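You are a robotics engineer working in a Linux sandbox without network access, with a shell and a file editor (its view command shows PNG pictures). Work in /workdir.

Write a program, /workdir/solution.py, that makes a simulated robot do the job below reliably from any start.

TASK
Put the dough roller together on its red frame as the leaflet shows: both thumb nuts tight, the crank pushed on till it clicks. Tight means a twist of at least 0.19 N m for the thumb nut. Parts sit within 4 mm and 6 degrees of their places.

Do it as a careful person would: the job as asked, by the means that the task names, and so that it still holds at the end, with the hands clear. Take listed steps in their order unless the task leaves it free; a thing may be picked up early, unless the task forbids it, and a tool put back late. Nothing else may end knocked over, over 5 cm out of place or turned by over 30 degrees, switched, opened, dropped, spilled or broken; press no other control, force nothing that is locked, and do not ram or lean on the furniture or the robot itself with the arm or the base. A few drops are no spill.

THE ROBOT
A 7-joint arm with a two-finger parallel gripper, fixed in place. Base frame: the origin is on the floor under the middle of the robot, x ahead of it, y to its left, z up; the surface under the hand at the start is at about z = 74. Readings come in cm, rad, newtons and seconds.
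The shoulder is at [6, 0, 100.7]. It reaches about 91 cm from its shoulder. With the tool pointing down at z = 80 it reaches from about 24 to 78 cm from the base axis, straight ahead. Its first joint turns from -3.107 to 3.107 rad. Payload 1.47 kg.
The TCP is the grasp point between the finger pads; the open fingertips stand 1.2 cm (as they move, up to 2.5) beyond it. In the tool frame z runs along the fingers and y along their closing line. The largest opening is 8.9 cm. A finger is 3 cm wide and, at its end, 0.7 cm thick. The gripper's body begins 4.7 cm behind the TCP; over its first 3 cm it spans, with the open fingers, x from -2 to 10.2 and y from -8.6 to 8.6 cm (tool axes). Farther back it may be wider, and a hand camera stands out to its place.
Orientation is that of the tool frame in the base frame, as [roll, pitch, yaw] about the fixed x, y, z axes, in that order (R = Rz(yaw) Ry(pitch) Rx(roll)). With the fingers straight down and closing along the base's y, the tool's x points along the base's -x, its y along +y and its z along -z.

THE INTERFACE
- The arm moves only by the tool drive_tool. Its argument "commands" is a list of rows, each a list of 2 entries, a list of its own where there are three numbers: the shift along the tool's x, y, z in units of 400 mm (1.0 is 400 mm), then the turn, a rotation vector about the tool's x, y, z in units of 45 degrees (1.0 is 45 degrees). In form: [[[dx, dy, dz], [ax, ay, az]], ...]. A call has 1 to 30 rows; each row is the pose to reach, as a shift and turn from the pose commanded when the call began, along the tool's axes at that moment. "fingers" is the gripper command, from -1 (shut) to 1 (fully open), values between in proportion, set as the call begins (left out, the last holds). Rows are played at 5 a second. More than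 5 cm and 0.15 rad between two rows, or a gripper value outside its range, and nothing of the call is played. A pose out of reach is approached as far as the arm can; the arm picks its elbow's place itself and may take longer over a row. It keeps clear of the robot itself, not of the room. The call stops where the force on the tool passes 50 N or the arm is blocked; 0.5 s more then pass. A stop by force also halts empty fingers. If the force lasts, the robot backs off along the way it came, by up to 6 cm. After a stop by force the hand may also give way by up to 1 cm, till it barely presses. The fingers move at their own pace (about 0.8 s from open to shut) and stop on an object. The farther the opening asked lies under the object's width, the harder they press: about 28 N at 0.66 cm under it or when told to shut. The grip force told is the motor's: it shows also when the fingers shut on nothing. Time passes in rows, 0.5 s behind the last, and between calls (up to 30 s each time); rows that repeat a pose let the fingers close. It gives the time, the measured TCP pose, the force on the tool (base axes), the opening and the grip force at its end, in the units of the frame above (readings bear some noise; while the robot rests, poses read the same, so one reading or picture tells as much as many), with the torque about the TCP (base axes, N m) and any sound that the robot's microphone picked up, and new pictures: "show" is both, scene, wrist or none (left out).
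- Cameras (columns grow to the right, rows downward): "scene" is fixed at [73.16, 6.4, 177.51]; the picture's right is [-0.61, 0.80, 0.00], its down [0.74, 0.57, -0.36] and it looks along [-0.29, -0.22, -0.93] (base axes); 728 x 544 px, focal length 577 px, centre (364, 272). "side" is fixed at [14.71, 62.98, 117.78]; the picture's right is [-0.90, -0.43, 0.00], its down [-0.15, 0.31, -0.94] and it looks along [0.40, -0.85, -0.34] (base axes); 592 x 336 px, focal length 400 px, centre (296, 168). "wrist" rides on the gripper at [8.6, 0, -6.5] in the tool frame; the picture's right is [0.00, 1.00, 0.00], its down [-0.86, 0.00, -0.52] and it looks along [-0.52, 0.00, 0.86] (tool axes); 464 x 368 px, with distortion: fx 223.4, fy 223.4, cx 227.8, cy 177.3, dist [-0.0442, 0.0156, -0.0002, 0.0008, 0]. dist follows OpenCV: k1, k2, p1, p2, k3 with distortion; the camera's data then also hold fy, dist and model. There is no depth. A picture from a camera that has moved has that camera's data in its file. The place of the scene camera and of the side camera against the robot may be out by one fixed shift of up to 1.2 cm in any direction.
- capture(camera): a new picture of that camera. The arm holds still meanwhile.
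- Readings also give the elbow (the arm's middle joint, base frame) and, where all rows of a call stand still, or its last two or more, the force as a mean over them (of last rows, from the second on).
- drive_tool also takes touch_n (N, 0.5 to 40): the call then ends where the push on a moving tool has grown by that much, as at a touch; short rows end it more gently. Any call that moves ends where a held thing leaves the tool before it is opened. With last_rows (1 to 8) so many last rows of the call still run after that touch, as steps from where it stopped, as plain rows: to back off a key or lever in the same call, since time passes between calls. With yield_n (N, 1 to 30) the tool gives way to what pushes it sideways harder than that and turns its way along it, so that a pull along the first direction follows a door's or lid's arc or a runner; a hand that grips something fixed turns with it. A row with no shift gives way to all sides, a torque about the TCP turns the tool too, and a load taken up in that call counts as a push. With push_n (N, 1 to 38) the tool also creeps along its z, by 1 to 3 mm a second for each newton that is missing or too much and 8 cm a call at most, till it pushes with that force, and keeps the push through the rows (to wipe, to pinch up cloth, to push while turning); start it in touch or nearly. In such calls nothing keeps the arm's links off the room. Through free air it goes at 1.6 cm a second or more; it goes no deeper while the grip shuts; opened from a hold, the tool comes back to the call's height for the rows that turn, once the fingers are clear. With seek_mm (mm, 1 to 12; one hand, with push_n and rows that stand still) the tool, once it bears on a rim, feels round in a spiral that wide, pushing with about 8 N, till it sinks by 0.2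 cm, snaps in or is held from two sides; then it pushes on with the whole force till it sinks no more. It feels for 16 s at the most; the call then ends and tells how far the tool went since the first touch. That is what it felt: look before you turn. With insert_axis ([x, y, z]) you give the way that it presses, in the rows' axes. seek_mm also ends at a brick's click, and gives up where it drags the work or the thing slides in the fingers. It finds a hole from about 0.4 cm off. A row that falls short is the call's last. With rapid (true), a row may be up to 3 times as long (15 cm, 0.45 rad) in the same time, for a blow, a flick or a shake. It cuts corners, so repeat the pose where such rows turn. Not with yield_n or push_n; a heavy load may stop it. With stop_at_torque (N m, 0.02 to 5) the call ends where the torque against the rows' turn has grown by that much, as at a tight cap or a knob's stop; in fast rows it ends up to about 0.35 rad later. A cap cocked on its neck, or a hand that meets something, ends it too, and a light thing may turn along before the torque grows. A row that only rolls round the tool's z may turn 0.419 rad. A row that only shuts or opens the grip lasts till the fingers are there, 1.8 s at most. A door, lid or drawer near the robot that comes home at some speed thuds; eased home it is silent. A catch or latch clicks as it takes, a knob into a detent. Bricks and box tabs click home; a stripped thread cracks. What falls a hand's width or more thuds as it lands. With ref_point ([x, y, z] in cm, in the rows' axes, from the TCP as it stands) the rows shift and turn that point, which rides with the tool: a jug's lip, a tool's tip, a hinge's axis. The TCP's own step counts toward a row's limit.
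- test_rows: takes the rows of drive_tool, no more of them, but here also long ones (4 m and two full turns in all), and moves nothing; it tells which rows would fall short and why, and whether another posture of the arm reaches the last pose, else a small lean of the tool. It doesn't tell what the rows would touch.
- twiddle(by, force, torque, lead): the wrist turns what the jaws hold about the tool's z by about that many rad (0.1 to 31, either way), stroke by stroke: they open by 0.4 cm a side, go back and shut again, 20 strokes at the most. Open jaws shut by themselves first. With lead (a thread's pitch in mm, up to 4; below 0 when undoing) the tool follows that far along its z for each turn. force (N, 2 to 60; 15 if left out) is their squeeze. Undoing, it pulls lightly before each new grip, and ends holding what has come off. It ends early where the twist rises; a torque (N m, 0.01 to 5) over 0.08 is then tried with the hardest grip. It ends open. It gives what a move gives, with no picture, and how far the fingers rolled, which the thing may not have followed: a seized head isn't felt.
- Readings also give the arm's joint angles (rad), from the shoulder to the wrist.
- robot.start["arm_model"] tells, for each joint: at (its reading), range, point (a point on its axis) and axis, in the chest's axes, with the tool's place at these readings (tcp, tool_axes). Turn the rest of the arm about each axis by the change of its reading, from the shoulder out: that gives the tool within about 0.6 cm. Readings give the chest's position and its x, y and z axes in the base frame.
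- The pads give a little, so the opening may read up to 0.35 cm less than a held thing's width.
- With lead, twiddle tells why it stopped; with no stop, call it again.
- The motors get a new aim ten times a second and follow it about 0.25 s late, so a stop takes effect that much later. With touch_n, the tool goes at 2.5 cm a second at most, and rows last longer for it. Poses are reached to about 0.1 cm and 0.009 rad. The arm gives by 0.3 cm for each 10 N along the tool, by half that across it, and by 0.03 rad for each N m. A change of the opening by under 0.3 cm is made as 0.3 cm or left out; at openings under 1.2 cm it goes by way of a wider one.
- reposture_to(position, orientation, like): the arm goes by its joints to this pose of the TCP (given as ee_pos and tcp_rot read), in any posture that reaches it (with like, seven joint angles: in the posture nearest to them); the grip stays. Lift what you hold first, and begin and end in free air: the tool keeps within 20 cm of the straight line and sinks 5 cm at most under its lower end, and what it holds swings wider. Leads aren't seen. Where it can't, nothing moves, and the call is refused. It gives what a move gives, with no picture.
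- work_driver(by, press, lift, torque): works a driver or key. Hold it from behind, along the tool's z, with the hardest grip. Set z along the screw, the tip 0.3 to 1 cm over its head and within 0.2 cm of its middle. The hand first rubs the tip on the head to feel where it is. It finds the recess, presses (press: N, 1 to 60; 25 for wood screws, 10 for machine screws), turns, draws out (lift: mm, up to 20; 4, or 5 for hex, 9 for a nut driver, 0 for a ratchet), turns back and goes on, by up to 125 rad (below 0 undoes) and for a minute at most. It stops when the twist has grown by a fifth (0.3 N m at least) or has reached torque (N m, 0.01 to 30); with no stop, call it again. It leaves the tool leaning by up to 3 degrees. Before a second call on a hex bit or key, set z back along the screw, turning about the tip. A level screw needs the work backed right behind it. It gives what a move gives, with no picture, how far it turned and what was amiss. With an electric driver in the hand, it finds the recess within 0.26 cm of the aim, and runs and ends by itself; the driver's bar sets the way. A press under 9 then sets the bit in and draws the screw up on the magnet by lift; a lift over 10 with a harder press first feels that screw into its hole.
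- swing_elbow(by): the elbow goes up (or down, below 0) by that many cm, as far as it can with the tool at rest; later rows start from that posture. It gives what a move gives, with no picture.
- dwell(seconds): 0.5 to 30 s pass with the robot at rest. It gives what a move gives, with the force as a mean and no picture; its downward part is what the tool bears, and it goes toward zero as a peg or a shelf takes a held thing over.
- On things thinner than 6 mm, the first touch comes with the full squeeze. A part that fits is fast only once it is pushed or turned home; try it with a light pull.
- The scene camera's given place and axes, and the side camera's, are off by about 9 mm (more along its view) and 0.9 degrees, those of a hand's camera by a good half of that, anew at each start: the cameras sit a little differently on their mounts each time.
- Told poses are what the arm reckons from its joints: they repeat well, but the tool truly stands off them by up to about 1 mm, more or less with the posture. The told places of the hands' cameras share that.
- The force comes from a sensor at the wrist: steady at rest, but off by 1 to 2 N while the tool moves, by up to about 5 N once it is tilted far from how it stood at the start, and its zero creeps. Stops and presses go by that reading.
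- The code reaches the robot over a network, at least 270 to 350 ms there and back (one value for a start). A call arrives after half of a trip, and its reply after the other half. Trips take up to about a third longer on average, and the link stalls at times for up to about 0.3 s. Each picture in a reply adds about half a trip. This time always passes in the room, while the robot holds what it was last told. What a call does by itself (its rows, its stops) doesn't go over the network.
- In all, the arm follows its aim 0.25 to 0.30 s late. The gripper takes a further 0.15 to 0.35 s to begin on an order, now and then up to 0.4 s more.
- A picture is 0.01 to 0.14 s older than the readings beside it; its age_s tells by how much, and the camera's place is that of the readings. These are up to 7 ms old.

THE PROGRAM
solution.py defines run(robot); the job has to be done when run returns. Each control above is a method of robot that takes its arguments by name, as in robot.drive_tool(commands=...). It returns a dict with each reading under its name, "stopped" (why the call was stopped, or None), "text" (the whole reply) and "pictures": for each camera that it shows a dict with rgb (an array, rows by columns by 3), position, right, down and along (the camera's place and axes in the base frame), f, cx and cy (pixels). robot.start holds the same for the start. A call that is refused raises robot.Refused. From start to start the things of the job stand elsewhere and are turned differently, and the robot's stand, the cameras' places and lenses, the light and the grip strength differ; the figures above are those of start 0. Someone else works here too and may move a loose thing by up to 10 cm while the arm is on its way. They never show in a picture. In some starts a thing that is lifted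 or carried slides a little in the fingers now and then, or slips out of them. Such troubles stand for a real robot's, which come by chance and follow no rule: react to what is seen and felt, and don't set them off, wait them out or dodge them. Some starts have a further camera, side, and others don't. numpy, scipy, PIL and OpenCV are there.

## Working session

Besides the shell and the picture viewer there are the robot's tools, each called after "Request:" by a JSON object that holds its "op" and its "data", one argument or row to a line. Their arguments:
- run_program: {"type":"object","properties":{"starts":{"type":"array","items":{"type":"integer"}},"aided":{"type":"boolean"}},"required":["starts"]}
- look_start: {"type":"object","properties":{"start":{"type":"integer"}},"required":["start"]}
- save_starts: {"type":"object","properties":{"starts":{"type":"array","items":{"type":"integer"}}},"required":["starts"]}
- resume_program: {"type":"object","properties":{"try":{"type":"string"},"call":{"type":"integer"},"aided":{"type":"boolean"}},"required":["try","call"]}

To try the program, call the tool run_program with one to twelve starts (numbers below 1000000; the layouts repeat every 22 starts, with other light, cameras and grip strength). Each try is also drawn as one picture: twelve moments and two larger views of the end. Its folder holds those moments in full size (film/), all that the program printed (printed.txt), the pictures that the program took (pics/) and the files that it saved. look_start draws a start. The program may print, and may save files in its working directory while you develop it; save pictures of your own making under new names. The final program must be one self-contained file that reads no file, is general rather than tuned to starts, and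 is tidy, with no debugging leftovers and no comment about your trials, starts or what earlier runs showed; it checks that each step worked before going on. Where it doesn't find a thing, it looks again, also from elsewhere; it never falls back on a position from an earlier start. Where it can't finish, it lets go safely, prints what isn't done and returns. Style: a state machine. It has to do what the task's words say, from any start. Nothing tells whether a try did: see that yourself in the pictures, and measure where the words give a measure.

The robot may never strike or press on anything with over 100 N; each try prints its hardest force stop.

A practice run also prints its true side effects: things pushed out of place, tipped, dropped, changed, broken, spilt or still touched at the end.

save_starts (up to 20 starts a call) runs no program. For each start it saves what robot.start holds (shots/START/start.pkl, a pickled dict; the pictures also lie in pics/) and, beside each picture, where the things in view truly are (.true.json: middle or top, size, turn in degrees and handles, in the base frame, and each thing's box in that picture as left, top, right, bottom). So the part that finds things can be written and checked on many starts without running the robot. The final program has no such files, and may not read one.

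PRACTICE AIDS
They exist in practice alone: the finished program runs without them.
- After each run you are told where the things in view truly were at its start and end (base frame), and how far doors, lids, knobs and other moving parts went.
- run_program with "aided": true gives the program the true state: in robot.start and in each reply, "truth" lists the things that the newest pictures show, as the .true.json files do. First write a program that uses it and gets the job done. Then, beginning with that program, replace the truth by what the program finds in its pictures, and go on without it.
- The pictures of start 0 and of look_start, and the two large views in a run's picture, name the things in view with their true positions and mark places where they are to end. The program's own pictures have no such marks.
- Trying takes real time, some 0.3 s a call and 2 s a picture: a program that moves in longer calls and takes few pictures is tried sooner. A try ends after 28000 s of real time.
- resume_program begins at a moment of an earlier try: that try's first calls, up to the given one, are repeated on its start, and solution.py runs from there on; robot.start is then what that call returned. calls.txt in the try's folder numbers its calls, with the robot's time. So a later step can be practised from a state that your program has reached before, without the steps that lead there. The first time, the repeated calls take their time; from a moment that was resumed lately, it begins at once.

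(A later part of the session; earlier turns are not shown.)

```bash
cd /workdir; cat src/a_geometry.py src/b_models.py
```

```text
"""Assembles the dough roller on its red frame. Lengths are in cm, angles in rad, forces in N."""
import copy
import itertools

import cv2
import numpy as np
from scipy import ndimage
from scipy.spatial.transform import Rotation

TABLE = 74.0
X, Y, Z = np.eye(3)
DEG = np.pi / 180


# ---------------------------------------------------------------- poses (4 x 4 matrices)

def pose(position=(0, 0, 0), turn=(0, 0, 0)):
    """The pose with this position and this rotation vector."""
    T = np.eye(4)
    T[:3, :3] = cv2.Rodrigues(np.array(turn, float))[0]
    T[:3, 3] = position
    return T


def flat(x, y, yaw, z=TABLE):
    return pose((x, y, z), (0, 0, yaw))


def inverse(T):
    U = np.eye(4)
    U[:3, :3] = T[:3, :3].T
    U[:3, 3] = -U[:3, :3] @ T[:3, 3]
    return U


def apply(T, points):
    return np.asarray(points, float) @ T[:3, :3].T + T[:3, 3]


def shifted(T, by):
    return pose(by) @ T


def raised(T, height):
    return shifted(T, Z * height)


def at_height(T, z):
    return raised(T, z - T[2, 3])


def turn_of(T):
    return Rotation.from_matrix(T[:3, :3]).as_rotvec()


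def yaw_of(T):
    return np.arctan2(T[1, 0], T[0, 0])


def wrap(angle, period=2 * np.pi):
    return (angle + period / 2) % period - period / 2


def norm(v):
    return np.linalg.norm(v, axis=-1)


def span(low, high, step):
    return np.arange(low, high + step / 2, step)


def apart(A, B):
    return norm(A[:3, 3] - B[:3, 3])


def between(A, B, share):
    D = inverse(A) @ B
    return A @ pose(D[:3, 3] * share, turn_of(D) * share)


# ---------------------------------------------------------------- shapes

class Shape:
    """A body of boxes and axis-parallel cylinders, with sample points on its sharp edges."""

    def __init__(self, step=0.25):
        self.step = step
        self.lo, self.hi, self.round = np.zeros((0, 3)), np.zeros((0, 3)), np.zeros(0, int)
        self.points, self.tangents = np.zeros((0, 3)), np.zeros((0, 3))
        self.limbs = []

    def solid(self, x, y, z, round_about=-1):
        span = np.sort([x, y, z])
        self.lo, self.hi = np.vstack([self.lo, span[:, 0]]), np.vstack([self.hi, span[:, 1]])
        self.round = np.append(self.round, round_about)
        return span

    def samples(self, length):
        n = max(1, round(length / self.step))
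        return (np.arange(n) + 0.5) / n

    def line(self, a, b):
        a, b = np.array(a, float), np.array(b, float)
        share = self.samples(norm(b - a))
        self.points = np.vstack([self.points, a + np.outer(share, b - a)])
        self.tangents = np.vstack([self.tangents, np.tile((b - a) / norm(b - a), (len(share), 1))])

    def arc(self, axis, centre, radius, start=0.0, end=2 * np.pi):
        u, v = np.eye(3)[(axis + 1) % 3], np.eye(3)[(axis + 2) % 3]
        angle = start + (end - start) * self.samples(max(radius, 1.5 * self.step) * (end - start))[:, None]
        self.points = np.vstack([self.points, centre + radius * (np.cos(angle) * u + np.sin(angle) * v)])
        self.tangents = np.vstack([self.tangents, np.cos(angle) * v - np.sin(angle) * u])

    def box(self, x, y, z):
        span = self.solid(x, y, z)
        for axis in range(3):
            for i, j in itertools.product((0, 1), repeat=2):
                a = np.zeros(3)
                a[(axis + 1) % 3], a[(axis + 2) % 3] = span[(axis + 1) % 3, i], span[(axis + 2) % 3, j]
                self.line(a + np.eye(3)[axis] * span[axis, 0], a + np.eye(3)[axis] * span[axis, 1])

    def rod(self, axis, centre, radius, ends, rims=(True, True)):
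        """A cylinder; `centre` holds its two other coordinates in x, y, z order."""
        span = [(c - radius, c + radius) for c in centre]
        span.insert(axis, ends)
        self.solid(*span, round_about=axis)
        a, b = (np.insert(np.array(centre, float), axis, end) for end in ends)
        for end, rim in zip((a, b), rims):
            if rim:
                self.arc(axis, end, radius)
        self.limbs.append((a + np.outer(self.samples(norm(b - a)), b - a), np.eye(3)[axis], radius))

    def finish(self):
        """Drops the edge samples that lie where two solids join smoothly."""
        u = np.cross(self.tangents, np.eye(3)[np.argmin(abs(self.tangents), axis=1)])
        v = np.cross(self.tangents, u)
        filled = sum((self.distance(self.points + 0.02 * (i * u + j * v)) < 0).astype(int)
                     for i in (-1, 1) for j in (-1, 1))
        keep = (filled < 4) & ((filled != 2) | (abs(self.tangents).max(axis=1) < 1 - 1e-9))
        self.points, self.tangents = self.points[keep], self.tangents[keep]
        return self

    def distance(self, points):
        """Signed distance of points to the body."""
        half = (self.hi - self.lo) / 2
        d = points[:, None] - (self.hi + self.lo) / 2
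        q = abs(d) - half
        for k in np.flatnonzero(self.round >= 0):
            i, j = (self.round[k] + 1) % 3, (self.round[k] + 2) % 3
            q[:, k, i], q[:, k, j] = np.hypot(d[:, k, i], d[:, k, j]) - half[k, i], -1e3
        return (norm(np.maximum(q, 0)) + np.minimum(q.max(axis=2), 0)).min(axis=1)

    def hides(self, points, eye, grow=-0.03):
        """Whether the body, grown by `grow`, stands between the eye and each point."""
        ray = eye - points
        ray = np.where(abs(ray) < 1e-9, 1e-9, ray)[:, None]
        a, b = (self.lo - grow - points[:, None]) / ray, (self.hi + grow - points[:, None]) / ray
        near, far = np.maximum(np.minimum(a, b).max(axis=2), 0), np.minimum(np.maximum(a, b).min(axis=2), 1)
        for k in np.flatnonzero((self.round >= 0) & (near < far).any(axis=0)):
            across = np.arange(3) != self.round[k]
            radius = (self.hi[k] - self.lo[k])[across][0] / 2 + grow
            o, r = (points - (self.hi[k] + self.lo[k]) / 2)[:, across], ray[:, 0, across]
            mid = -(o * r).sum(axis=1) / (r * r).sum(axis=1)
            half = np.sqrt(np.maximum(radius ** 2 - norm(o + mid[:, None] * r) ** 2, 0)) / norm(r)
            near[:, k], far[:, k] = np.maximum(near[:, k], mid - half), np.minimum(far[:, k], mid + half)
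        return (near < far).any(axis=1)

    def outline(self, eye):
        """All edge samples for an eye at this place, the cylinders' limbs included."""
        points, tangents = [self.points], [self.tangents]
        for centres, axis, radius in self.limbs:
            to_eye = eye - centres[0]
            to_eye -= axis * (to_eye @ axis)
            cos = min(radius / max(norm(to_eye), 1e-6), 1.0)
            u = to_eye / max(norm(to_eye), 1e-6)
            for side in (-1, 1):
                points.append(centres + radius * (cos * u + side * np.sqrt(1 - cos ** 2) * np.cross(axis, u)))
                tangents.append(np.tile(axis, (len(centres), 1)))
        return np.vstack(points), np.vstack(tangents)

    def seen_from(self, eye):
        points, tangents = self.outline(eye)
        keep = ~self.hides(points, eye)
        return points[keep], tangents[keep]
# ---------------------------------------------------------------- the things of the job
# The frame's x runs from its label to its back and its y along the rollers, toward the gears.

FORK_Y, FORK_FLOOR, POST_TOP, STUD_X, STUD_TOP = 6.6, 5.2, 12.9, 1.98, 14.6
PEG_X, PEG_Y, PEG_FOOT, PEG_HEAD = 4.4, 3.5, 7.38, 8.1
LOWER_AXLE, UPPER_AXLE, AXLE_END, AXLE_SAG = 7.0, 10.5, 9.9, 0.07
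HUB_LENGTH, CRANK_ARM = 1.85, 4.45
LEAFLET_WIDTH, LEAFLET_LENGTH, LEAFLET_SLOPE = 42.0, 30.0, 62 * DEG


def frame_shape():
    s = Shape(0.5)
    s.box((-7.2, 7.2), (-8, 8), (0, 0.65))
    for v in (-1, 1):
        y = (v * (FORK_Y - 0.58), v * (FORK_Y + 0.58))
        s.box((-1.2, 1.2), (v * 8, v * 10.2), (0, 0.22))
        s.box((-1.26, 1.26), y, (0.65, FORK_FLOOR))
        for u in (-1, 1):
            s.box((u * 1.26, u * 2.69), y, (0.65, POST_TOP))
            radius, top = (0.37, POST_TOP + 0.7) if u == v else (0.4, STUD_TOP - 0.1)
            s.rod(2, (u * STUD_X, v * FORK_Y), radius, (POST_TOP, top), (False, True))
            s.rod(2, (u * PEG_X, v * PEG_Y), 0.68, (0.65, PEG_FOOT))
            s.rod(2, (u * PEG_X, v * PEG_Y), 0.34, (PEG_HEAD - 0.1, PEG_HEAD + 0.1), (False, True))
    return s.finish()


def block_shape(height, saddle_below, saddle_above):
    """An H-shaped block whose grooves ride on a fork's posts, with half-round saddles for the axles."""
    s, r = Shape(0.15), 0.53
    s.solid((-r, r), (-0.95, 0.95), (r * saddle_below, height - r * saddle_above))
    for u in (-1, 1):
        s.solid((u * r, u * 1.2), (-0.95, 0.95), (0, height))
        for v in (-1, 1):
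            s.solid((u * 1.1, u * 1.6), (v * 0.645, v * 0.95), (0, height))
            for x, y in ((1.2, 0.645), (1.6, 0.645), (1.6, 0.95)):
                s.line((u * x, v * y, 0), (u * x, v * y, height))
        for z, saddle, start in ((0, saddle_below, -np.pi / 2), (height, saddle_above, np.pi / 2)):
            half = [(r * saddle, 0.95), (1.6, 0.95), (1.6, 0.645), (1.2, 0.645)]
            corners = [(u * x, y, z) for x, y in half] + [(u * x, -y, z) for x, y in half[::-1]]
            for a, b in zip(corners, corners[1:] + corners[:int(saddle)]):
                s.line(a, b)
            if saddle:
                s.arc(1, (0, u * 0.95, z), r, start, start + np.pi)
    return s


def slab_shape(width, length, holes, bore):
    s = Shape(0.3)
    s.solid((-width / 2, width / 2), (-length / 2, length / 2), (0, 1))
    corners = [(u * width / 2, v * length / 2, 1) for u, v in ((1, 1), (-1, 1), (-1, -1), (1, -1))]
    for a, b in zip(corners, corners[1:] + corners[:1]):
        s.line(a, b)
    s.step = 0.12
    for x, y in holes:
        s.arc(2, (x, y, 1), bore)
    return s


def board_shape():
    """A slab with the edges of its underside too, since it is also stood on its end."""
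    s = slab_shape(5, 10.4, [(0, -PEG_Y), (0, PEG_Y)], 0.42)
    for u, v in itertools.product((-1, 1), repeat=2):
        s.step = 0.15
        s.line((u * 2.5, v * 5.2, 0), (u * 2.5, v * 5.2, 1))
        s.step = 0.4
        s.line((u * 2.5, v * 5.2, 0), (-v * 2.5, u * 5.2, 0))
    for v in (-1, 1):
        s.arc(2, (0, v * PEG_Y, 0), 0.42)
    return s


def roller_shape(axle_end):
    s = Shape(0.3)
    s.rod(1, (0, 0), 1.6, (-5.4, 5.4))
    s.rod(1, (0, 0), 0.49, (-axle_end, -5.4), (True, False))
    s.rod(1, (0, 0), 0.49, (5.4, 7.9), (False, False))
    s.rod(1, (0, 0), 1.78, (7.9, 8.8))
    return s


def nut_shape():
    s = Shape(0.15)
    s.rod(2, (0, 0), 1.3, (0.42, 1.5))
    s.arc(2, (0, 0, 1.5), 0.42)
    s.arc(2, (0, 0, 0), 0.42)
    s.rod(2, (0, 0), 0.8, (0, 0.42), (True, False))
    return s


def crank_shape():
    """The hub's back is at the origin, its bore opens along y and the arm runs along x."""
    s = Shape(0.15)
    s.rod(1, (0, 0), 0.9, (0, HUB_LENGTH))
    s.arc(1, (0, HUB_LENGTH, 0), 0.5)
    s.solid((0, CRANK_ARM + 0.6), (0, 0.48), (-0.55, 0.55))
    for y, z in itertools.product((0, 0.48), (-0.55, 0.55)):
        s.line((0.8, y, z), (CRANK_ARM, y, z))
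    s.rod(1, (CRANK_ARM, 0), 0.85, (-3.22, -0.15), (True, False))
    return s


def box_shape(x, y, z, step=1.0):
    s = Shape(step)
    s.box(x, y, z)
    return s


def leaflet_shape():
    """The sheet alone; its x runs up the slope from the middle of its lower edge."""
    s, w = Shape(1.0), LEAFLET_WIDTH / 2
    s.solid((0, LEAFLET_LENGTH), (-w, w), (-0.4, 0))
    corners = [(0, -w, 0), (0, w, 0), (LEAFLET_LENGTH, w, 0), (LEAFLET_LENGTH, -w, 0)]
    for a, b in zip(corners, corners[1:] + corners[:1]):
        s.line(a, b)
    return s


def ramp(value, low, high):
    return np.clip((value - low) / (high - low), 0, 1)


def tint(name, rgb):
    """How well colours, given against the table's own grey, suit a tint: from 0 to 1."""
    r, g, b = rgb[..., 0], rgb[..., 1], rgb[..., 2]
    level = (r + g + b) / 3 + 0.03
    if name == "red":
        return ramp((r - np.maximum(g, b)) / level, 0.25, 0.6) * ramp((r - g) / (abs(r - b) + 0.01), 0.55, 0.8)
    if name == "yellow":
        return ramp((g - b) / level, 0.2, 0.5) * ramp((r - g) / level, -0.05, 0.05)
    if name == "blue":
        return ramp((b - r) / level, 0.2, 0.6)
    grey = ramp((rgb.max(axis=-1) - rgb.min(axis=-1)) / (level + 0.2), 0.3, 0.17)
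    if name == "black":
        return grey * ramp(level, 0.85, 0.55)
    if name == "white":
        return grey * ramp(level, 0.6, 1.3)
    return grey * ramp(level, 0.5, 0.8)


class Kind:
    """A kind of part: its shape, the patch that shows its tint, and the ways in which it can lie.

    It looks the same when turned by `period` about its z, and a plain view of it rates about `clarity`.
    """

    def __init__(self, name, shape, tint_name, patch, period, clarity, lyings):
        self.name, self.shape, self.tint, self.period, self.clarity = name, shape, tint_name, period, clarity
        self.patch = np.array(list(itertools.product(*(np.linspace(a, b, n) for a, b, n in patch))))
        self.lyings = lyings

    def lying_of(self, T):
        """The way of lying that is nearest to a pose."""
        return min(self.lyings, key=lambda lying: norm(abs(lying.pose[2, :3]) - abs(T[2, :3]))
                   + abs(lying.pose[2, 2] - T[2, 2]) + 0.01 * abs(lying.pose[2, 1] - T[2, 1])
                   + 0.01 * abs(TABLE + lying.pose[2, 3] - T[2, 3]))


class Lying:
    """A part's pose over a point of the table, the height of its plainest edges and the quarter turns to right it."""

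    def __init__(self, position, turn, level, flips=0):
        self.pose, self.level, self.flips = pose(position, np.multiply(turn, DEG)), level, flips


def block_kind(name, tint_name, height, below, above, clarity):
    patch = ((-0.9, 0.9, 5), (-0.6, 0.6, 3), (height - 0.6, height - 0.1, 2))
    lyings = [Lying((0, 0, 0), (0, 0, 0), height), Lying((0, height / 2, 0.95), (90, 0, 0), 1.9, 1),
              Lying((-height / 2, 0, 1.6), (0, 90, 0), 3.2, 1)]
    if below != above:
        lyings.append(Lying((0, 0, height), (180, 0, 0), height, 2))
    return Kind(name, block_shape(height, below, above), tint_name, patch, np.pi, clarity, lyings)


def roller_kind(name, tint_name, axle_end):
    patch = ((-1.2, 1.2, 7), (8.25, 8.45, 2), (0.3, 1.0, 2))
    lyings = [Lying((0, 0, z), (0, 0, 0), z) for z in (2.4, 1.65)]
    return Kind(name, roller_shape(axle_end), tint_name, patch, 2 * np.pi, 0.38, lyings)


FRAME = Kind("frame", frame_shape(), "red", ((-5, 6.5, 12), (-7.3, 7.3, 14), (0.65, 0.65, 1)), np.pi, 0.5,
             [Lying((0, 0, 0), (0, 0, 0), 0.65)])
BRASS = block_kind("brass bearing block", "yellow", 1.8, False, True, 0.32)
SPACER = block_kind("spacer block", "white", 3.5, True, True, 0.28)
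TOP_BLOCK = block_kind("top block", "black", 2.4, True, False, 0.38)
LONG_ROLLER = roller_kind("long-axled roller", "blue", AXLE_END)
SHORT_ROLLER = roller_kind("short-axled roller", "yellow", AXLE_END - 2)
BOARD = Kind("feed board", board_shape(), "white", ((-1.9, 1.9, 4), (-4.6, 4.6, 9), (0.7, 0.7, 1)), np.pi, 0.65,
             [Lying((0, 0, 0), (0, 0, 0), 1.0, 1)] + [Lying((0, v / 2, 5.2), (v * 90, 0, 0), 10.4) for v in (1, -1)])
PLATE = Kind("top plate", slab_shape(5.4, 15.6, itertools.product((-STUD_X, STUD_X), (-FORK_Y, FORK_Y)), 0.45),
             "steel", ((-2, 2, 4), (-5.5, 5.5, 9), (1, 1, 1)), np.pi, 0.65, [Lying((0, 0, 0), (0, 0, 0), 1.0)])
NUT = Kind("thumb nut", nut_shape(), "black", ((-0.7, 0.7, 4), (-0.7, 0.7, 4), (1.2, 1.2, 1)), 0.0, 0.62,
           [Lying((0, 0, 0), (0, 0, 0), 1.5), Lying((0, 0.96, 1.3), (90, 0, 0), 1.3, 1),
            Lying((0, 0, 1.5), (180, 0, 0), 1.08, 2)])
CRANK = Kind("crank", crank_shape(), "black", ((CRANK_ARM - 0.4, CRANK_ARM + 0.4, 3), (-2.8, -0.5, 7), (0, 0, 1)),
             2 * np.pi, 0.4, [Lying((0, 0, 0.9), (0, turn, 0), 0.9) for turn in (0, 180)])
LEAFLET = leaflet_shape()
ROLLER_REST = box_shape((-6.3, 6.3), (-5, 5), (0, 1.0))
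FENCES = [box_shape((-40, 60), (-70, -56.5), (0, 80), 1e3), box_shape((-20, 25), (41, 90), (0, 4), 1e3),
          box_shape((18, 60), (48, 90), (0, 30), 1e3)]
LABEL = np.array([(-6.0, y, 0.65) for y in np.linspace(-3.8, 3.8, 15)])


# ---------------------------------------------------------------- the hand and the arm

FULL_OPENING = 8.9
WRIST_BACK, WRIST_OFFSET, UPPER_ARM, FOREARM = 24.7, 7.6, 29.77, 35.12
POINTING_DOWN = pose(turn=(0, np.pi, 0))
HAND_SHAPES = {}


def tip_length(opening):
    """How far the fingertips stand beyond the TCP."""
    return np.sqrt(5.5 ** 2 - (opening / 2 - 0.9) ** 2) - 2.99


def hand_shape(opening):
    opening = round(float(opening), 1)
    if opening not in HAND_SHAPES:
        s, tip, pad = Shape(0.8), tip_length(opening), opening / 2
        widest = min(pad + 5.1, 7.05 + (pad - 2.2) * 0.72)
        for v in (-1, 1):
            s.box((-1.6, 1.6), (v * pad, v * (pad + 0.7)), (tip - 4, tip))
            s.box((-1.3, 1.3), (v * pad, v * (pad + 1.15)), (tip - 3.5, tip - 0.25))
            s.box((-1.2, 1.2), (v * pad, v * (pad + 1.5)), (tip - 3.5, tip - 0.65))
            s.box((-1.6, 1.6), (v * (pad + 0.2), v * (pad + 2.2)), (tip - 6.5, tip - 3.5))
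            s.box((-1.2, 1.2), (v * (pad + 2.2), v * (pad + 3.2)), (tip - 8, tip - 4.2))
            s.box((-0.9, 0.9), (v * (pad + 3.2), v * widest), (tip - 10, tip - 5.2))
        s.step = 1.2
        s.box((-2.3, 2.3), (-5.2, 5.2), (-7, -4.7))
        s.box((-3.0, 3.0), (-5.2, 5.2), (-11, -7))
        s.box((-3.9, 3.9), (-5.5, 5.5), (-20, -11))
        s.box((-5.7, -3), (-1.9, 1.9), (-12.6, -7.9))
        s.box((3, 7), (-0.6, 0.6), (-13, -7.4))
        s.fingers = copy.copy(s)
        s.box((7, 10.4), (-1.6, 1.6), (-9.2, -5))
        HAND_SHAPES[opening] = s
    return HAND_SHAPES[opening]


CAMERA_PLACE, CAMERA_LOOK = np.array([8.6, 0, -6.5]), np.array([-0.517, 0, 0.856])
```

```bash
cd /workdir; cat src/c_vision.py
```

```text
# ---------------------------------------------------------------- seeing

def grain(image, light):
    """Edge strength from 0 to 1 times the edge normal's doubled angle, as complex numbers."""
    gx, gy = (cv2.Sobel(image, cv2.CV_32F, dx, 1 - dx, scale=0.125) / light[..., None] for dx in (1, 0))
    xx, yy, xy = (gx * gx).mean(axis=2), (gy * gy).mean(axis=2), (gx * gy).mean(axis=2)
    return (xx - yy + 2j * xy) / (cv2.dilate(xx + yy, np.ones((3, 3))) + 0.022 ** 2)


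def sample(image, pixels, method=cv2.INTER_LINEAR):
    pixels = np.asarray(pixels, np.float32)
    grid = pixels if pixels.ndim == 3 else pixels[None]
    values = cv2.remap(image, grid[..., 0], grid[..., 1], method, borderMode=cv2.BORDER_REPLICATE)
    return values if pixels.ndim == 3 else values[0]


class Picture:
    """One picture with its camera's data and the robot's own parts that may hide things in it."""

    def __init__(self, camera, data, mounts, tool, own_parts):
        self.camera, self.mounts, self.tool, self.own_parts = camera, mounts, tool, own_parts
        self.told = pose(data["position"])
        self.told[:3, :3] = Rotation.from_matrix(np.array([data[k] for k in ("right", "down", "along")]).T).as_matrix()
        self.f = np.array([data["f"], data.get("fy", data["f"])])
        self.centre = np.array([data["cx"], data["cy"]])
        self.dist = np.array(data.get("dist", np.zeros(5)), float)
        rgb = np.asarray(data["rgb"])
        self.size = np.array(rgb.shape[1::-1])
        few = rgb[::4, ::4].reshape(-1, 3) + 1.0
        few = few[few[:, 1] > np.percentile(few[:, 1], 30)]
        hue = few / few[:, 1:2]
        off = norm(hue - np.median(hue, axis=0))
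        white = np.median(hue[off <= np.median(off)], axis=0)
        self.rgb = cv2.GaussianBlur((rgb / white).astype(np.float32), (0, 0), 0.6)
        small = cv2.resize(self.rgb.mean(axis=2), None, fx=0.25, fy=0.25, interpolation=cv2.INTER_AREA)
        table = cv2.medianBlur(np.clip(small, 0, 255).astype(np.uint8), 31 if camera == "wrist" else 21)
        self.light = cv2.GaussianBlur(cv2.resize(table.astype(np.float32), tuple(self.size)), (0, 0), 6) + 3
        self.plain = self.rgb / self.light[..., None]
        self.edges = grain(self.rgb, self.light).astype(np.complex64).view(np.float32).reshape(*rgb.shape[:2], 2)

    @property
    def pose(self):
        return self.told @ self.mounts[self.camera]

    def pixels(self, points):
        """Pixels of points that are given in the camera's frame."""
        depth = np.maximum(points[..., 2], 0.5)
        x, y = np.clip(points[..., 0] / depth, -2, 2), np.clip(points[..., 1] / depth, -2, 2)
        k1, k2, p1, p2, k3 = self.dist
        rr = x * x + y * y
        radial = 1 + rr * (k1 + rr * (k2 + rr * k3))
        return np.stack([x * radial + 2 * p1 * x * y + p2 * (rr + 2 * x * x),
                         y * radial + 2 * p2 * x * y + p1 * (rr + 2 * y * y)], axis=-1) * self.f + self.centre

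    def project(self, points):
        return self.pixels(apply(inverse(self.pose), points))

    def holds(self, pixels, border=4):
        return ((pixels > border) & (pixels < self.size - 1 - border)).all(axis=-1)

    def hidden(self, points, bodies):
        """Which of the points (base frame) lie behind these bodies or behind the robot."""
        out = np.zeros(len(points), bool)
        for shape, T in list(bodies) + self.own_parts:
            back = inverse(T)
            out |= shape.hides(apply(back, points), apply(back, self.pose[:3, 3]), 0.0)
        return out

    def uncovered(self, bodies):
        """A mask of the pixels that show neither these bodies nor the robot."""
        mask = np.ones(self.size[::-1], np.uint8)
        ticks = np.array(list(itertools.product(np.linspace(0, 1, 4), repeat=3)))
        for shape, T in list(bodies) + self.own_parts:
            for lo, hi in zip(shape.lo, shape.hi):
                if shape is FRAME.shape and hi[2] < 1:
                    continue
                points = apply(inverse(self.pose) @ T, lo + ticks * (hi - lo))
                points = points[points[:, 2] > 1]
                if len(points) > 2:
                    cv2.fillConvexPoly(mask, cv2.convexHull(self.pixels(points).round().astype(np.int32)), 0)
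        return cv2.erode(mask, np.ones((5, 5)), borderValue=0).astype(np.float32)

    def edge_samples(self, shape, T, bodies):
        """The visible edge samples of a body: their places on it, their pixels and the edges' normals."""
        M = inverse(self.pose) @ T
        points, tangents = shape.seen_from(inverse(M)[:3, 3])
        seen = apply(M, points)
        pixels = self.pixels(seen)
        along = (self.pixels(apply(M, points + 0.01 * tangents)) - pixels) / 0.01
        keep = self.holds(pixels) & (seen[:, 2] > 2) & (norm(along) * seen[:, 2] > 0.25 * self.f[0])
        share = len(points)
        keep[keep] = ~self.hidden(apply(T, points[keep]), bodies)
        along = along[keep] / norm(along[keep])[:, None]
        return points[keep], pixels[keep], along[:, ::-1] * (-1, 1), keep.sum() / max(share, 1)

    def nearest_edges(self, pixels, normals, reach):
        """Offsets along the normals to the best edge within reach, and those edges' contrasts."""
        steps = np.arange(-reach - 1, reach + 1.01, 0.5)
        line = pixels[:, None] + steps[:, None] * normals[:, None]
        beside = (normals[:, ::-1] * (1, -1))[:, None]
        profile = sum(sample(self.rgb, line + k * beside, cv2.INTER_CUBIC) for k in (-1, 0, 1)) / 3
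        slope = norm(profile[:, 2:] - profile[:, :-2]) / sample(self.light, pixels)[:, None]
        left, mid, right = slope[:, :-2], slope[:, 1:-1], slope[:, 2:]
        merit = np.where((mid > left) & (mid >= right), mid * np.exp(-0.5 * (steps[2:-2] / reach) ** 2), 0)
        rows, best = np.arange(len(pixels)), merit.argmax(axis=1)
        left, mid, right = left[rows, best], mid[rows, best], right[rows, best]
        offset = steps[2:-2][best] + 0.25 * (left - right) / np.minimum(left - 2 * mid + right, -1e-6)
        return offset, mid * (merit[rows, best] > 0)

    def support(self, shape, T, bodies):
        """How well the picture's edges bear out a body at this pose, and the share of it in view."""
        _, pixels, normals, share = self.edge_samples(shape, T, bodies)
        if len(pixels) < 8:
            return 0.0, 0.0
        doubled = np.c_[normals[:, 0] ** 2 - normals[:, 1] ** 2, 2 * normals[:, 0] * normals[:, 1]]
        return float((sample(self.edges, pixels) * doubled).sum(axis=1).mean()), share

    def supports(self, shape, T, guesses, bodies):
        """A quick and lenient support for each of many poses near T."""
        points, _, normals, _ = self.edge_samples(shape, T, bodies)
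        if len(points) < 8:
            return np.zeros(len(guesses))
        some = slice(None, None, len(points) // 100 + 1)
        doubled = np.c_[normals[:, 0] ** 2 - normals[:, 1] ** 2, 2 * normals[:, 0] * normals[:, 1]][some]
        edges, scores = cv2.GaussianBlur(self.edges, (0, 0), 1.2), []
        for M in np.array_split(inverse(self.pose) @ guesses, len(guesses) // 4000 + 1):
            pixels = self.pixels(points[some] @ M[:, :3, :3].transpose(0, 2, 1) + M[:, None, :3, 3])
            scores.append((sample(edges, pixels) * doubled).sum(axis=2).mean(axis=1))
        return np.concatenate(scores)

    def tint_at(self, name, points, bodies):
        """The mean match of a tint at the visible ones of these points; None if they are out of sight."""
        pixels = self.project(points)
        pixels = pixels[self.holds(pixels, 1) & ~self.hidden(points, bodies)]
        return float(tint(name, sample(self.plain, pixels)).mean()) if len(pixels) > 2 else None

    def sharpness(self, point):
        """Pixels per cm at a point."""
        return self.f[0] / norm(self.pose[:3, 3] - point)


def fit(sightings, spread, reaches):
    """Finds the small changes x that lay the shapes' edges on the pictures' edges.

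    A sighting is (picture, shape, place, bodies): place(x) is the shape's pose as that picture's camera
    has it, and the bodies may hide it. `spread` tells how large each entry of x is likely to be.
    """
    spread = np.array(spread, float)
    x = np.zeros(len(spread))
    nudges = np.vstack([0 * spread, 1e-4 * np.eye(len(x))])
    for reach in reaches:
        misses, slopes, trust = [], [], []
        for picture, shape, place, bodies in sightings:
            points, pixels, normals, _ = picture.edge_samples(shape, place(x), bodies)
            if len(points) < 6:
                continue
            offset, contrast = picture.nearest_edges(pixels, normals, reach)
            back = inverse(picture.pose)
            moved = np.array([((picture.pixels(apply(back @ place(x + d), points)) - pixels) * normals).sum(axis=1)
                              for d in nudges])
            misses.append(moved[0] - offset)
            slopes.append((moved[1:] - moved[0]).T / 1e-4)
            trust.append(ramp(contrast, 0.02, 0.1))
        if not misses:
            break
        miss, J, trust = np.concatenate(misses), np.vstack(slopes), np.concatenate(trust)
        step = np.zeros(len(x))
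        for scale in (1, 0.6, 0.4, 0.33, 0.33):
            weight = trust / (1 + ((miss + J @ step) / (scale * reach)) ** 2) ** 2 / max(1, reach / 1.5) ** 2
            step = -np.linalg.solve(J.T @ (J * weight[:, None]) + np.diag(spread ** -2.0),
                                    J.T @ (weight * miss) + x / spread ** 2)
        x = x + step
    return x


def slid(T, x):
    """The pose T moved over the table by x[0], x[1] and turned about the vertical by x[2]."""
    return pose(T[:3, 3] + (x[0], x[1], 0), (0, 0, x[2])) @ pose(-T[:3, 3]) @ T


def settle_on_table(kind, T, pictures, bodies, reaches):
    sightings = [(p, kind.shape, lambda x: slid(T, x), bodies) for p in pictures]
    return slid(T, fit(sightings, (1, 1, 0.3 if kind.period or abs(T[2, 2]) < 0.9 else 1e-6), reaches))


def rate(kind, T, pictures, bodies):
    """How sure the pictures make it that a part of this kind is at T: 1 for a part in plain view."""
    total = weights = 0.0
    for picture in pictures:
        edges, share = picture.support(kind.shape, T, bodies)
        colour = picture.tint_at(kind.tint, apply(T, kind.patch), bodies) if share > 0.2 else None
        if colour is not None:
            weight = share ** 2 * picture.sharpness(T[:3, 3]) ** 2
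            total, weights = total + weight * edges * (0.25 + 0.75 * colour), weights + weight
    return total / (weights + 2.0) / kind.clarity


def track(kind, T, pivot, spans, spread, pictures, bodies):
    """Finds a part that was thought to be at T and may have shifted along and turned about the pivot's axes.

    `spans` holds the values to try for the three shifts and the three turns.
    """
    changes = np.array(list(itertools.product(*spans)), float)
    moves = np.tile(np.eye(4), (len(changes), 1, 1))
    moves[:, :3, :3], moves[:, :3, 3] = Rotation.from_rotvec(changes[:, 3:]).as_matrix(), changes[:, :3]
    guesses = pivot @ moves @ inverse(pivot) @ T
    score = sum(picture.supports(kind.shape, T, guesses, bodies) for picture in pictures)
    starts = [0 * changes[0]]
    for _ in range(4):
        starts.append(changes[score.argmax()])
        score[norm((changes - starts[-1]) * (1, 1, 1, 2, 2, 2)) < 0.3] = -1
    found = []
    for start in starts:
        def place(x):
            return pivot @ pose((start + x)[:3], (start + x)[3:]) @ inverse(pivot) @ T
        U = place(fit([(picture, kind.shape, place, bodies) for picture in pictures], spread, (4, 3, 2, 2)))
        found.append((U, rate(kind, U, pictures, bodies)))
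    return max(found, key=lambda f: f[1] * (1 - 0.08 * min(apart(f[0], T), 1.5)))


class Overhead:
    """Pictures redrawn as seen from straight above, on a grid over a stretch of the table."""

    def __init__(self, pictures, bodies, middle, half, cell):
        self.pictures, self.cell = pictures, cell
        self.masks = [p.uncovered(bodies) for p in pictures]
        self.grid = np.stack(np.meshgrid(*(m + np.arange(-h, h, cell) for m, h in zip(middle, half))), axis=-1)

    def layer(self, z, tint_name):
        """The edges and the tint that the pictures agree on at one height."""
        points = np.dstack([self.grid, np.full(self.grid.shape[:2], z)]).astype(np.float32)
        edges = colour = total = 0
        for picture, mask in zip(self.pictures, self.masks):
            pixels, eye = picture.project(points), picture.pose[:3, 3]
            reach = norm(points - eye)
            weight = sample(mask, pixels) * np.minimum(picture.f[0] / reach, 12) ** 2 * ((eye[2] - z) / reach) ** 2
            if weight.any():
                edges = edges + weight * grain(sample(picture.rgb, pixels), sample(picture.light, pixels))
                colour = colour + weight * tint(tint_name, sample(picture.plain, pixels))
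                total = total + weight
        total = total + np.full(self.grid.shape[:2], 2.0)
        return edges / total, colour / total

    def stamp(self, points, values, radius):
        size = int(radius / self.cell) + 3
        kernel = np.zeros((2 * size + 1,) * 2, np.float32)
        spot = points[:, :2] / self.cell + size
        for corner in itertools.product((0, 1), repeat=2):
            cell = np.floor(spot).astype(int) + corner
            np.add.at(kernel, (cell[:, 1], cell[:, 0]), values * (1 - abs(spot - cell)).prod(axis=1) / len(points))
        return kernel

    def candidates(self, kind, lying, count, allowed=None):
        """The likeliest poses of a kind of part that lies in the given way."""
        period = kind.period if abs(lying.pose[2, 2]) > 0.9 else 2 * np.pi
        z, lying = lying.level, lying.pose
        points, tangents = kind.shape.seen_from(apply(inverse(lying), (0, 0, 1e3)))
        points, tangents = apply(lying, points), tangents @ lying[:3, :3].T
        keep = (abs(points[:, 2] - z) < 0.6) & (abs(tangents[:, 2]) < 0.6)
        points, doubled = points[keep], -np.exp(2j * np.arctan2(tangents[keep, 1], tangents[keep, 0]))
        patch = apply(lying, kind.patch)
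        radius = norm(np.vstack([points, patch])[:, :2]).max()
        edges, colour = self.layer(TABLE + z, kind.tint)
        layers = [np.ascontiguousarray(a, np.float32) for a in (edges.real, edges.imag, colour)]
        best, best_yaw = np.full(self.grid.shape[:2], -1.0), np.zeros(self.grid.shape[:2])
        for yaw in np.linspace(0, period, max(1, int(period / max(2 * self.cell / radius, 0.05))), endpoint=False):
            turn, turned = flat(0, 0, yaw), doubled * np.exp(2j * yaw)
            kernels = (self.stamp(apply(turn, points), turned.real, radius),
                       self.stamp(apply(turn, points), turned.imag, radius), self.stamp(apply(turn, patch), 1, radius))
            a, b, c = (cv2.filter2D(layer, -1, k, borderType=cv2.BORDER_CONSTANT) for layer, k in zip(layers, kernels))
            score = (a + b) * (0.15 + c)
            best_yaw[score > best] = yaw
            best = np.maximum(best, score)
        if allowed is not None:
            best[~allowed(self.grid)] = -1
        found = []
        while len(found) < count and best.max() > 0.06:
            peak = np.unravel_index(best.argmax(), best.shape)
            found.append(flat(*self.grid[peak], best_yaw[peak]) @ lying)
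            best[norm(self.grid - self.grid[peak]) < max(1.5, 0.5 * radius)] = -1
        return found
```

```bash
cd /workdir; cat src/d_motion.py src/e_world.py
```

```text
# ---------------------------------------------------------------- moving

class Setback(Exception):
    """A step did not go as it should."""


class Lost(Setback):
    """The held part has left the fingers."""


def tool_pose(position, yaw, lean=(0, 0)):
    """The tool pointing down, with its camera's side away from `yaw`, then leaned so that it points along `lean`."""
    return pose(position, (lean[1], -lean[0], 0)) @ pose(turn=(0, 0, yaw)) @ POINTING_DOWN


def gap(shape, T, other, U, within):
    """The distance between two bodies, or `within` if it is larger."""
    least = within
    centre, radius = (other.lo.min(axis=0) + other.hi.max(axis=0)) / 2, norm(other.hi.max(axis=0) - other.lo.min(axis=0)) / 2
    if shape.distance(apply(inverse(T) @ U, [centre]))[0] > radius + within:
        return within
    for a, b, M in ((shape, other, inverse(U) @ T), (other, shape, inverse(T) @ U)):
        points = apply(M, a.outline(Z * 1e3)[0] if a.limbs else a.points)
        points = points[((points > b.lo.min(axis=0) - within) & (points < b.hi.max(axis=0) + within)).all(axis=1)]
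        if len(points):
            least = min(least, b.distance(points).min())
    return least


class Arm:
    """The robot's arm: its readings, its reach and its moves."""

    def __init__(self, robot):
        self.robot = robot
        start = robot.start
        self.shoulder = np.array(start["chest position"]) + start["arm_model"]["point"][1]
        self.mounts = {name: np.eye(4) for name in ("scene", "side", "wrist")}
        self.holding = None
        self.read(start)
        self.aim = self.at.copy()

    def read(self, reply):
        self.reply = reply
        self.at = pose(reply["ee_pos"], Rotation.from_euler("xyz", reply["tcp_rot"]).as_rotvec())
        self.opening = reply["opening"]
        self.force = np.array(reply.get("mean force", reply["contact_force"]))

    def picture(self, camera="wrist", reply=None):
        """The camera's picture from a reply that holds one, or else a new one."""
        reply = reply or self.reply
        if camera not in reply.get("pictures", {}):
            reply = self.robot.capture(camera=camera)
        hand = hand_shape(self.opening)
        own = [(hand.fingers, self.at)] if camera == "wrist" else [(hand, self.at)] + self.links()
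        return Picture(camera, reply["pictures"][camera], self.mounts, self.at, own)

    def wrist(self, T):
        back = apply(T, -WRIST_BACK * Z)
        inward = self.shoulder - back
        inward -= T[:3, 2] * (inward @ T[:3, 2])
        return back + WRIST_OFFSET * inward / norm(inward)

    def slack(self, T):
        """By how much the arm could stretch beyond this pose."""
        return UPPER_ARM + FOREARM - norm(self.wrist(T) - self.shoulder)

    def spine(self, T):
        """Points along the wrist and the forearm, with the elbow up."""
        wrist = self.wrist(T)
        length = min(norm(wrist - self.shoulder), UPPER_ARM + FOREARM)
        out = (wrist - self.shoulder) / norm(wrist - self.shoulder)
        up = (Z - out * out[2]) / norm(Z - out * out[2])
        along = (UPPER_ARM ** 2 - FOREARM ** 2 + length ** 2) / (2 * length)
        elbow = self.shoulder + along * out + np.sqrt(max(UPPER_ARM ** 2 - along ** 2, 0)) * up
        return np.vstack([apply(T, np.outer((-21, -25), Z)), np.linspace(wrist, elbow, 8)])

    def links(self):
        """Boxes round the arm's links as they stand."""
        elbow = np.array(self.reply["elbow"])
        points = np.vstack([self.spine(self.at)[:2], np.linspace(self.wrist(self.at), elbow, 5),
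                            np.linspace(elbow, self.shoulder, 4), self.shoulder - np.outer((10, 20), Z)])
        boxes = Shape()
        for point in points:
            boxes.solid(*(point[:, None] + (-7.5, 7.5)))
        return [(boxes, np.eye(4))]

    def polar(self, T):
        """Bearing, radius, height, twist and lean: straight lines in these keep the wrist joints in range."""
        offset = T[:3, 3] - self.shoulder
        bearing = np.arctan2(offset[1], offset[0])
        axis = T[:3, 2]
        lean = axis[:2] / max(norm(axis[:2]), 1e-9) * np.arccos(np.clip(-axis[2], -1, 1))
        yaw = yaw_of(inverse(pose(turn=(lean[1], -lean[0], 0))) @ T @ POINTING_DOWN)
        lean = apply(pose(turn=(0, 0, -bearing)), (*lean, 0))[:2]
        return np.array([bearing, norm(offset[:2]), T[2, 3], (yaw - bearing) % (2 * np.pi), *lean])

    def posture(self):
        """The polar form of the present aim, with the twist that the last joint really has."""
        q = self.polar(self.aim)
        q[3] += 2 * np.pi * round((np.pi - self.reply["joint angles"][6] - q[3]) / (2 * np.pi))
        return q

    def unpolar(self, q):
        return pose((*self.shoulder[:2], 0), (0, 0, q[0])) @ tool_pose((q[1], 0, q[2]), q[3], q[4:])

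    def bend(self, T):
        """About how far the wrist is bent forward; near zero its joints have to swing widely."""
        _, radius, _, _, outward, _ = self.polar(T)
        return (1.1 * radius - 20) * DEG - 1.45 * outward

    def reaches(self, T, slack=0.8):
        """Whether the arm stretches so far and its last joint, which a sideways lean also turns, stays in range."""
        (_, radius, _, twist, _, sideways), bend = self.polar(T), self.bend(T)
        swing = np.clip(1.15 * np.arctan2(np.sin(sideways) * np.cos(bend), max(np.sin(bend), 0.02)), -1.9, 1.9)
        return radius > 26 and max(abs(twist - np.pi), abs(twist - np.pi + swing)) < 165 * DEG and self.slack(T) > slack

    def pulled_in(self, T, slack=1.0):
        for _ in range(6):
            short = slack - self.slack(T)
            if short < 0.05:
                break
            T = self.unpolar(self.polar(T) - (0, short, 0, 0, 0, 0))
        return T

    def drive(self, path, opening=None, **options):
        """Plays one call of poses; tells whether it ran to its end."""
        steps = [inverse(self.aim) @ T for T in path]
        rows = [[(D[:3, 3] / 40).tolist(), (turn_of(D) / (np.pi / 4)).tolist()] for D in steps]
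        if opening is not None:
            options["fingers"] = float(np.clip(2 * opening / FULL_OPENING - 1, -1, 1))
        before = self.aim
        self.read(self.robot.drive_tool(commands=rows, **options))
        whole = not self.reply["stopped"] and not any(key.startswith("out of reach") for key in self.reply)
        self.aim = path[-1]
        if not whole:
            line = [between(A, B, k) for A, B in zip([before] + path, path) for k in np.linspace(0, 1, 21)]
            self.aim = min(line, key=lambda T: apart(T, self.at) + 10 * norm(turn_of(inverse(T) @ self.at)))
        if apart(self.aim, self.at) > 0.7 or norm(turn_of(inverse(self.aim) @ self.at)) > 0.05:
            self.aim, whole = self.at, False
        if "the measured one" in self.reply["text"]:
            self.aim = self.at
        if self.holding and (self.opening < 0.55 * self.holding or "left the tool" in (self.reply["stopped"] or "")):
            raise Lost("the part has left the fingers")
        return whole

    def follow(self, path, opening=None, show=None, **options):
        """Plays a path of any length; the picture is taken at its end."""
        calls = -(-len(path) // 30)
        for k, rows in enumerate(np.array_split(np.arange(len(path)), calls)):
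            if show and k == calls - 1:
                options["show"] = show
            if not self.drive([path[i] for i in rows], opening, **options):
                return False
        return True

    def straighten(self, T):
        """Goes to a pose by the joints, into the posture with the elbow up."""
        bearing, _, _, twist, _, _ = self.polar(T)
        like = [float(bearing), 0.2, 0.0, 1.7, 0.0, 1.25, float(np.pi - twist)]
        orientation = Rotation.from_matrix(T[:3, :3]).as_euler("xyz").tolist()
        self.read(self.robot.reposture_to(position=T[:3, 3].tolist(), orientation=orientation, like=like))
        self.aim = T if apart(T, self.at) < 0.5 else self.at

    def line(self, goal, step=2.0, start=None):
        start = self.aim if start is None else start
        count = max(apart(start, goal) / step, norm(turn_of(inverse(start) @ goal)) / min(0.14, step / 8), 1)
        count = int(np.ceil(count - 1e-6))
        return [between(start, goal, (k + 1) / count) for k in range(count)]

    def trim(self, goal, tries=2, **options):
        """Takes out what the measured pose still lacks; for use in free air."""
        for _ in range(tries):
            if apart(goal, self.at) < 0.035 and norm(turn_of(inverse(goal) @ self.at)) < 0.003:
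                break
            self.aim = self.at
            self.follow(self.line(goal, 1.0), **options)

    def grip(self, opening, rows=4):
        self.drive([self.aim] * rows, opening)
# ---------------------------------------------------------------- what is where

class Part:
    def __init__(self, kind):
        self.kind, self.pose, self.fitted = kind, None, False
        self.last_seen, self.tumbled, self.bound_for = None, False, np.zeros(3)

    @property
    def loose(self):
        return self.pose is not None and not self.fitted

    @property
    def body(self):
        return self.kind.shape, self.pose


class Bench:
    """Knows where the things are, and moves the arm among them."""

    def __init__(self, robot):
        self.arm = Arm(robot)
        self.frame = self.leaflet = self.rest = None
        kinds = [LONG_ROLLER, SHORT_ROLLER, PLATE, BOARD, BOARD, CRANK] + 2 * [BRASS, SPACER, TOP_BLOCK, NUT]
        self.parts = [Part(kind) for kind in kinds]
        self.held = self.in_hand = self.lay = self.fumbled = None
        self.shunned = []

    def fixtures(self):
        known = [(FRAME.shape, self.frame), (LEAFLET, self.leaflet)] + [p.body for p in self.parts if p.fitted]
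        return [body for body in known if body[1] is not None]

    def bodies(self, *but):
        loose = [p.body for p in self.parts if p.loose and p is not self.held]
        rest = [] if self.rest is None else [(ROLLER_REST, self.rest)]
        skipped = [p.pose for p in but]
        return [body for body in self.fixtures() + loose + rest if not any(body[1] is T for T in skipped)]

    def clearance(self, T, opening, bodies, within=2.0, load=None):
        """The least distance of the hand, the forearm and a load (shape, pose in the hand) to the bodies."""
        movers = [(hand_shape(opening), T)] + ([(load[0], T @ load[1])] if load else [])
        spine = self.arm.spine(T)
        least = min(within, spine[:, 2].min() - 6.5 - TABLE)
        for shape, U in bodies + [(fence, self.frame) for fence in FENCES if self.leaflet is not None]:
            least = min(least, shape.distance(apply(inverse(U), spine)).min() - 6.5)
            for mover, V in movers:
                least = gap(mover, V, shape, U, max(least, 0.01)) if least > 0 else least
        return least

    def headroom(self, T, opening, load):
        """The height over the table of the lowest point of the hand and its load."""
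        movers = [(hand_shape(opening), T)] + ([(load[0], T @ load[1])] if load else [])
        return min(apply(U, shape.points)[:, 2].min() for shape, U in movers) - TABLE

    def detour(self, start, goal):
        """The places to pass so that a load is over the frame for as short a stretch as can be."""
        a, b, hub = (complex(*apply(inverse(self.frame), p)[:2]) for p in (start[:3, 3], goal[:3, 3], self.arm.shoulder))
        corners = [complex(x, y) for x in (-15, 12) for y in (-15, 15)]
        porches = [complex(x, b.imag) for x in (-13, 13)] + [complex(b.real, y) for y in (-15, 15)]
        ways = [list(way) for count in range(3) for way in itertools.permutations(corners, count)]

        def cost(way):
            arcs = [hub + np.geomspace(p - hub, q - hub, 20) for p, q in zip([a] + way, way + [b])]
            over = [((abs(arc.real) < 9) & (abs(arc.imag) < 10)).mean() for arc in arcs]
            return sum(1 + abs(arc[-1] - arc[0]) * (1 + 6 * share) for arc, share in zip(arcs, over))

        way = min(ways + [way + [porch] for way in ways for porch in porches], key=cost)
        return [self.frame @ flat(place.real, place.imag, 0, 0) for place in way]

    def outlines(self, goal):
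        """The corners, in polar form, of ever higher paths to the goal."""
        a, b = self.arm.posture(), self.arm.polar(goal)
        places = self.detour(self.arm.aim, goal) if self.held else []
        if not places:
            yield [a, b]
        for z in TABLE + np.arange(8, 34, 3):
            passes = [np.r_[self.arm.polar(T)[:2], z, (a + (b - a) * (k + 1) / len(places))[3:]] for k, T in enumerate(places)]
            top = max(z, b[2])
            if z > min(a[2], b[2]):
                yield [a, np.r_[a[:2], max(z, a[2]), a[3:]], *passes, *(np.r_[q[:2], top, q[3:]] for q in passes[-1:] + [b]), b]

    def route(self, goal, opening):
        """A free path to the goal: straight if that is clear, else over an arch that is high enough."""
        arm, bodies = self.arm, self.bodies()
        load = (self.held.kind.shape, self.in_hand) if self.held else None
        ends = [(T, self.clearance(T, opening, bodies, load=load)) for T in (arm.aim, goal)]
        floor = min([2.0] + [self.headroom(T, opening, load) - 0.3 for T, _ in ends])
        for knots in self.outlines(goal):
            path = []
            for q, r in zip(knots, knots[1:]):
                A, B = arm.unpolar(q), arm.unpolar(r)
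                turn = abs(r[0] + r[3] - q[0] - q[3]) + 1.2 * norm((r - q)[4:]) + 0.5 * abs(r[0] - q[0]) * norm(q[4:])
                count = int(np.ceil(max(apart(A, B) / 3.8, turn / 0.135) - 1e-6))
                path += [arm.unpolar(q + (r - q) * (k + 1) / count) for k in range(count)]
            slack = min(1.0, arm.slack(goal), arm.slack(arm.aim))
            path = [arm.pulled_in(T, slack) for T in path[:-1]] + [goal]
            halves = [between(A, B, 0.5) for A, B in zip([arm.aim] + path, path)]
            for T in path[:-1] + halves:
                margin = min([1.8] + [0.6 * room + 0.2 * apart(T, end) for end, room in ends])
                if self.headroom(T, opening, load) < floor or self.clearance(T, opening, bodies, load=load) < margin - 0.05:
                    break
            else:
                return [T for A, B in zip([arm.aim] + path, path) for T in self.split(A, B)]
        raise Setback("no free way")

    @staticmethod
    def split(A, B):
        count = int(max(apart(A, B) / 4.9, norm(turn_of(inverse(A) @ B)) / 0.148)) + 1
        return [between(A, B, (k + 1) / count) for k in range(count)]

    def untangle(self, bearing, twist):
        """Brings the arm into its plain posture, high above the table."""
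        arm, q = self.arm, self.arm.posture()
        if q[2] < TABLE + 29:
            arm.follow(arm.line(arm.pulled_in(at_height(arm.aim, TABLE + 30)), 4.0))
        arm.straighten(arm.unpolar(np.array([bearing, 46, TABLE + 32, twist, 0, 0])))

    def travel(self, goal, opening=None, show=None):
        arm = self.arm
        for _ in range(2):
            path = self.route(goal, arm.opening if opening is None else max(opening, arm.opening))
            if arm.follow(path + [goal] * bool(show), opening, show):
                return
            if arm.reply["stopped"]:
                break
            self.untangle(arm.polar(self.frame)[0], arm.polar(goal)[3])
        raise Setback("the arm was held up on its way")

    def viewpoint(self, target, distance, yaw, lean=(0, 0)):
        """The tool pose from which the hand's camera looks at a point."""
        T = tool_pose((0, 0, 0), yaw, lean)
        return shifted(T, target - apply(T, CAMERA_PLACE + distance * CAMERA_LOOK))

    def look(self, goal, opening=None):
        self.travel(self.arm.pulled_in(goal), opening, "wrist")
        return self.arm.picture()

    def rise(self):
        """Takes the hand straight up, till it is clear of what stands round it."""
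        arm = self.arm
        near_frame = self.frame is not None and apart(at_height(arm.at, TABLE), self.frame) < 16
        height = TABLE + (22 if near_frame else 10)
        if arm.at[2, 3] < height:
            arm.follow(arm.line(arm.pulled_in(at_height(arm.aim, height), 0.6)))

    def withdraw(self):
        bearing, _, _, twist, _, _ = self.arm.posture()
        self.travel(self.arm.unpolar(np.array([bearing, 40, TABLE + 32, twist, 0, 0])))
```

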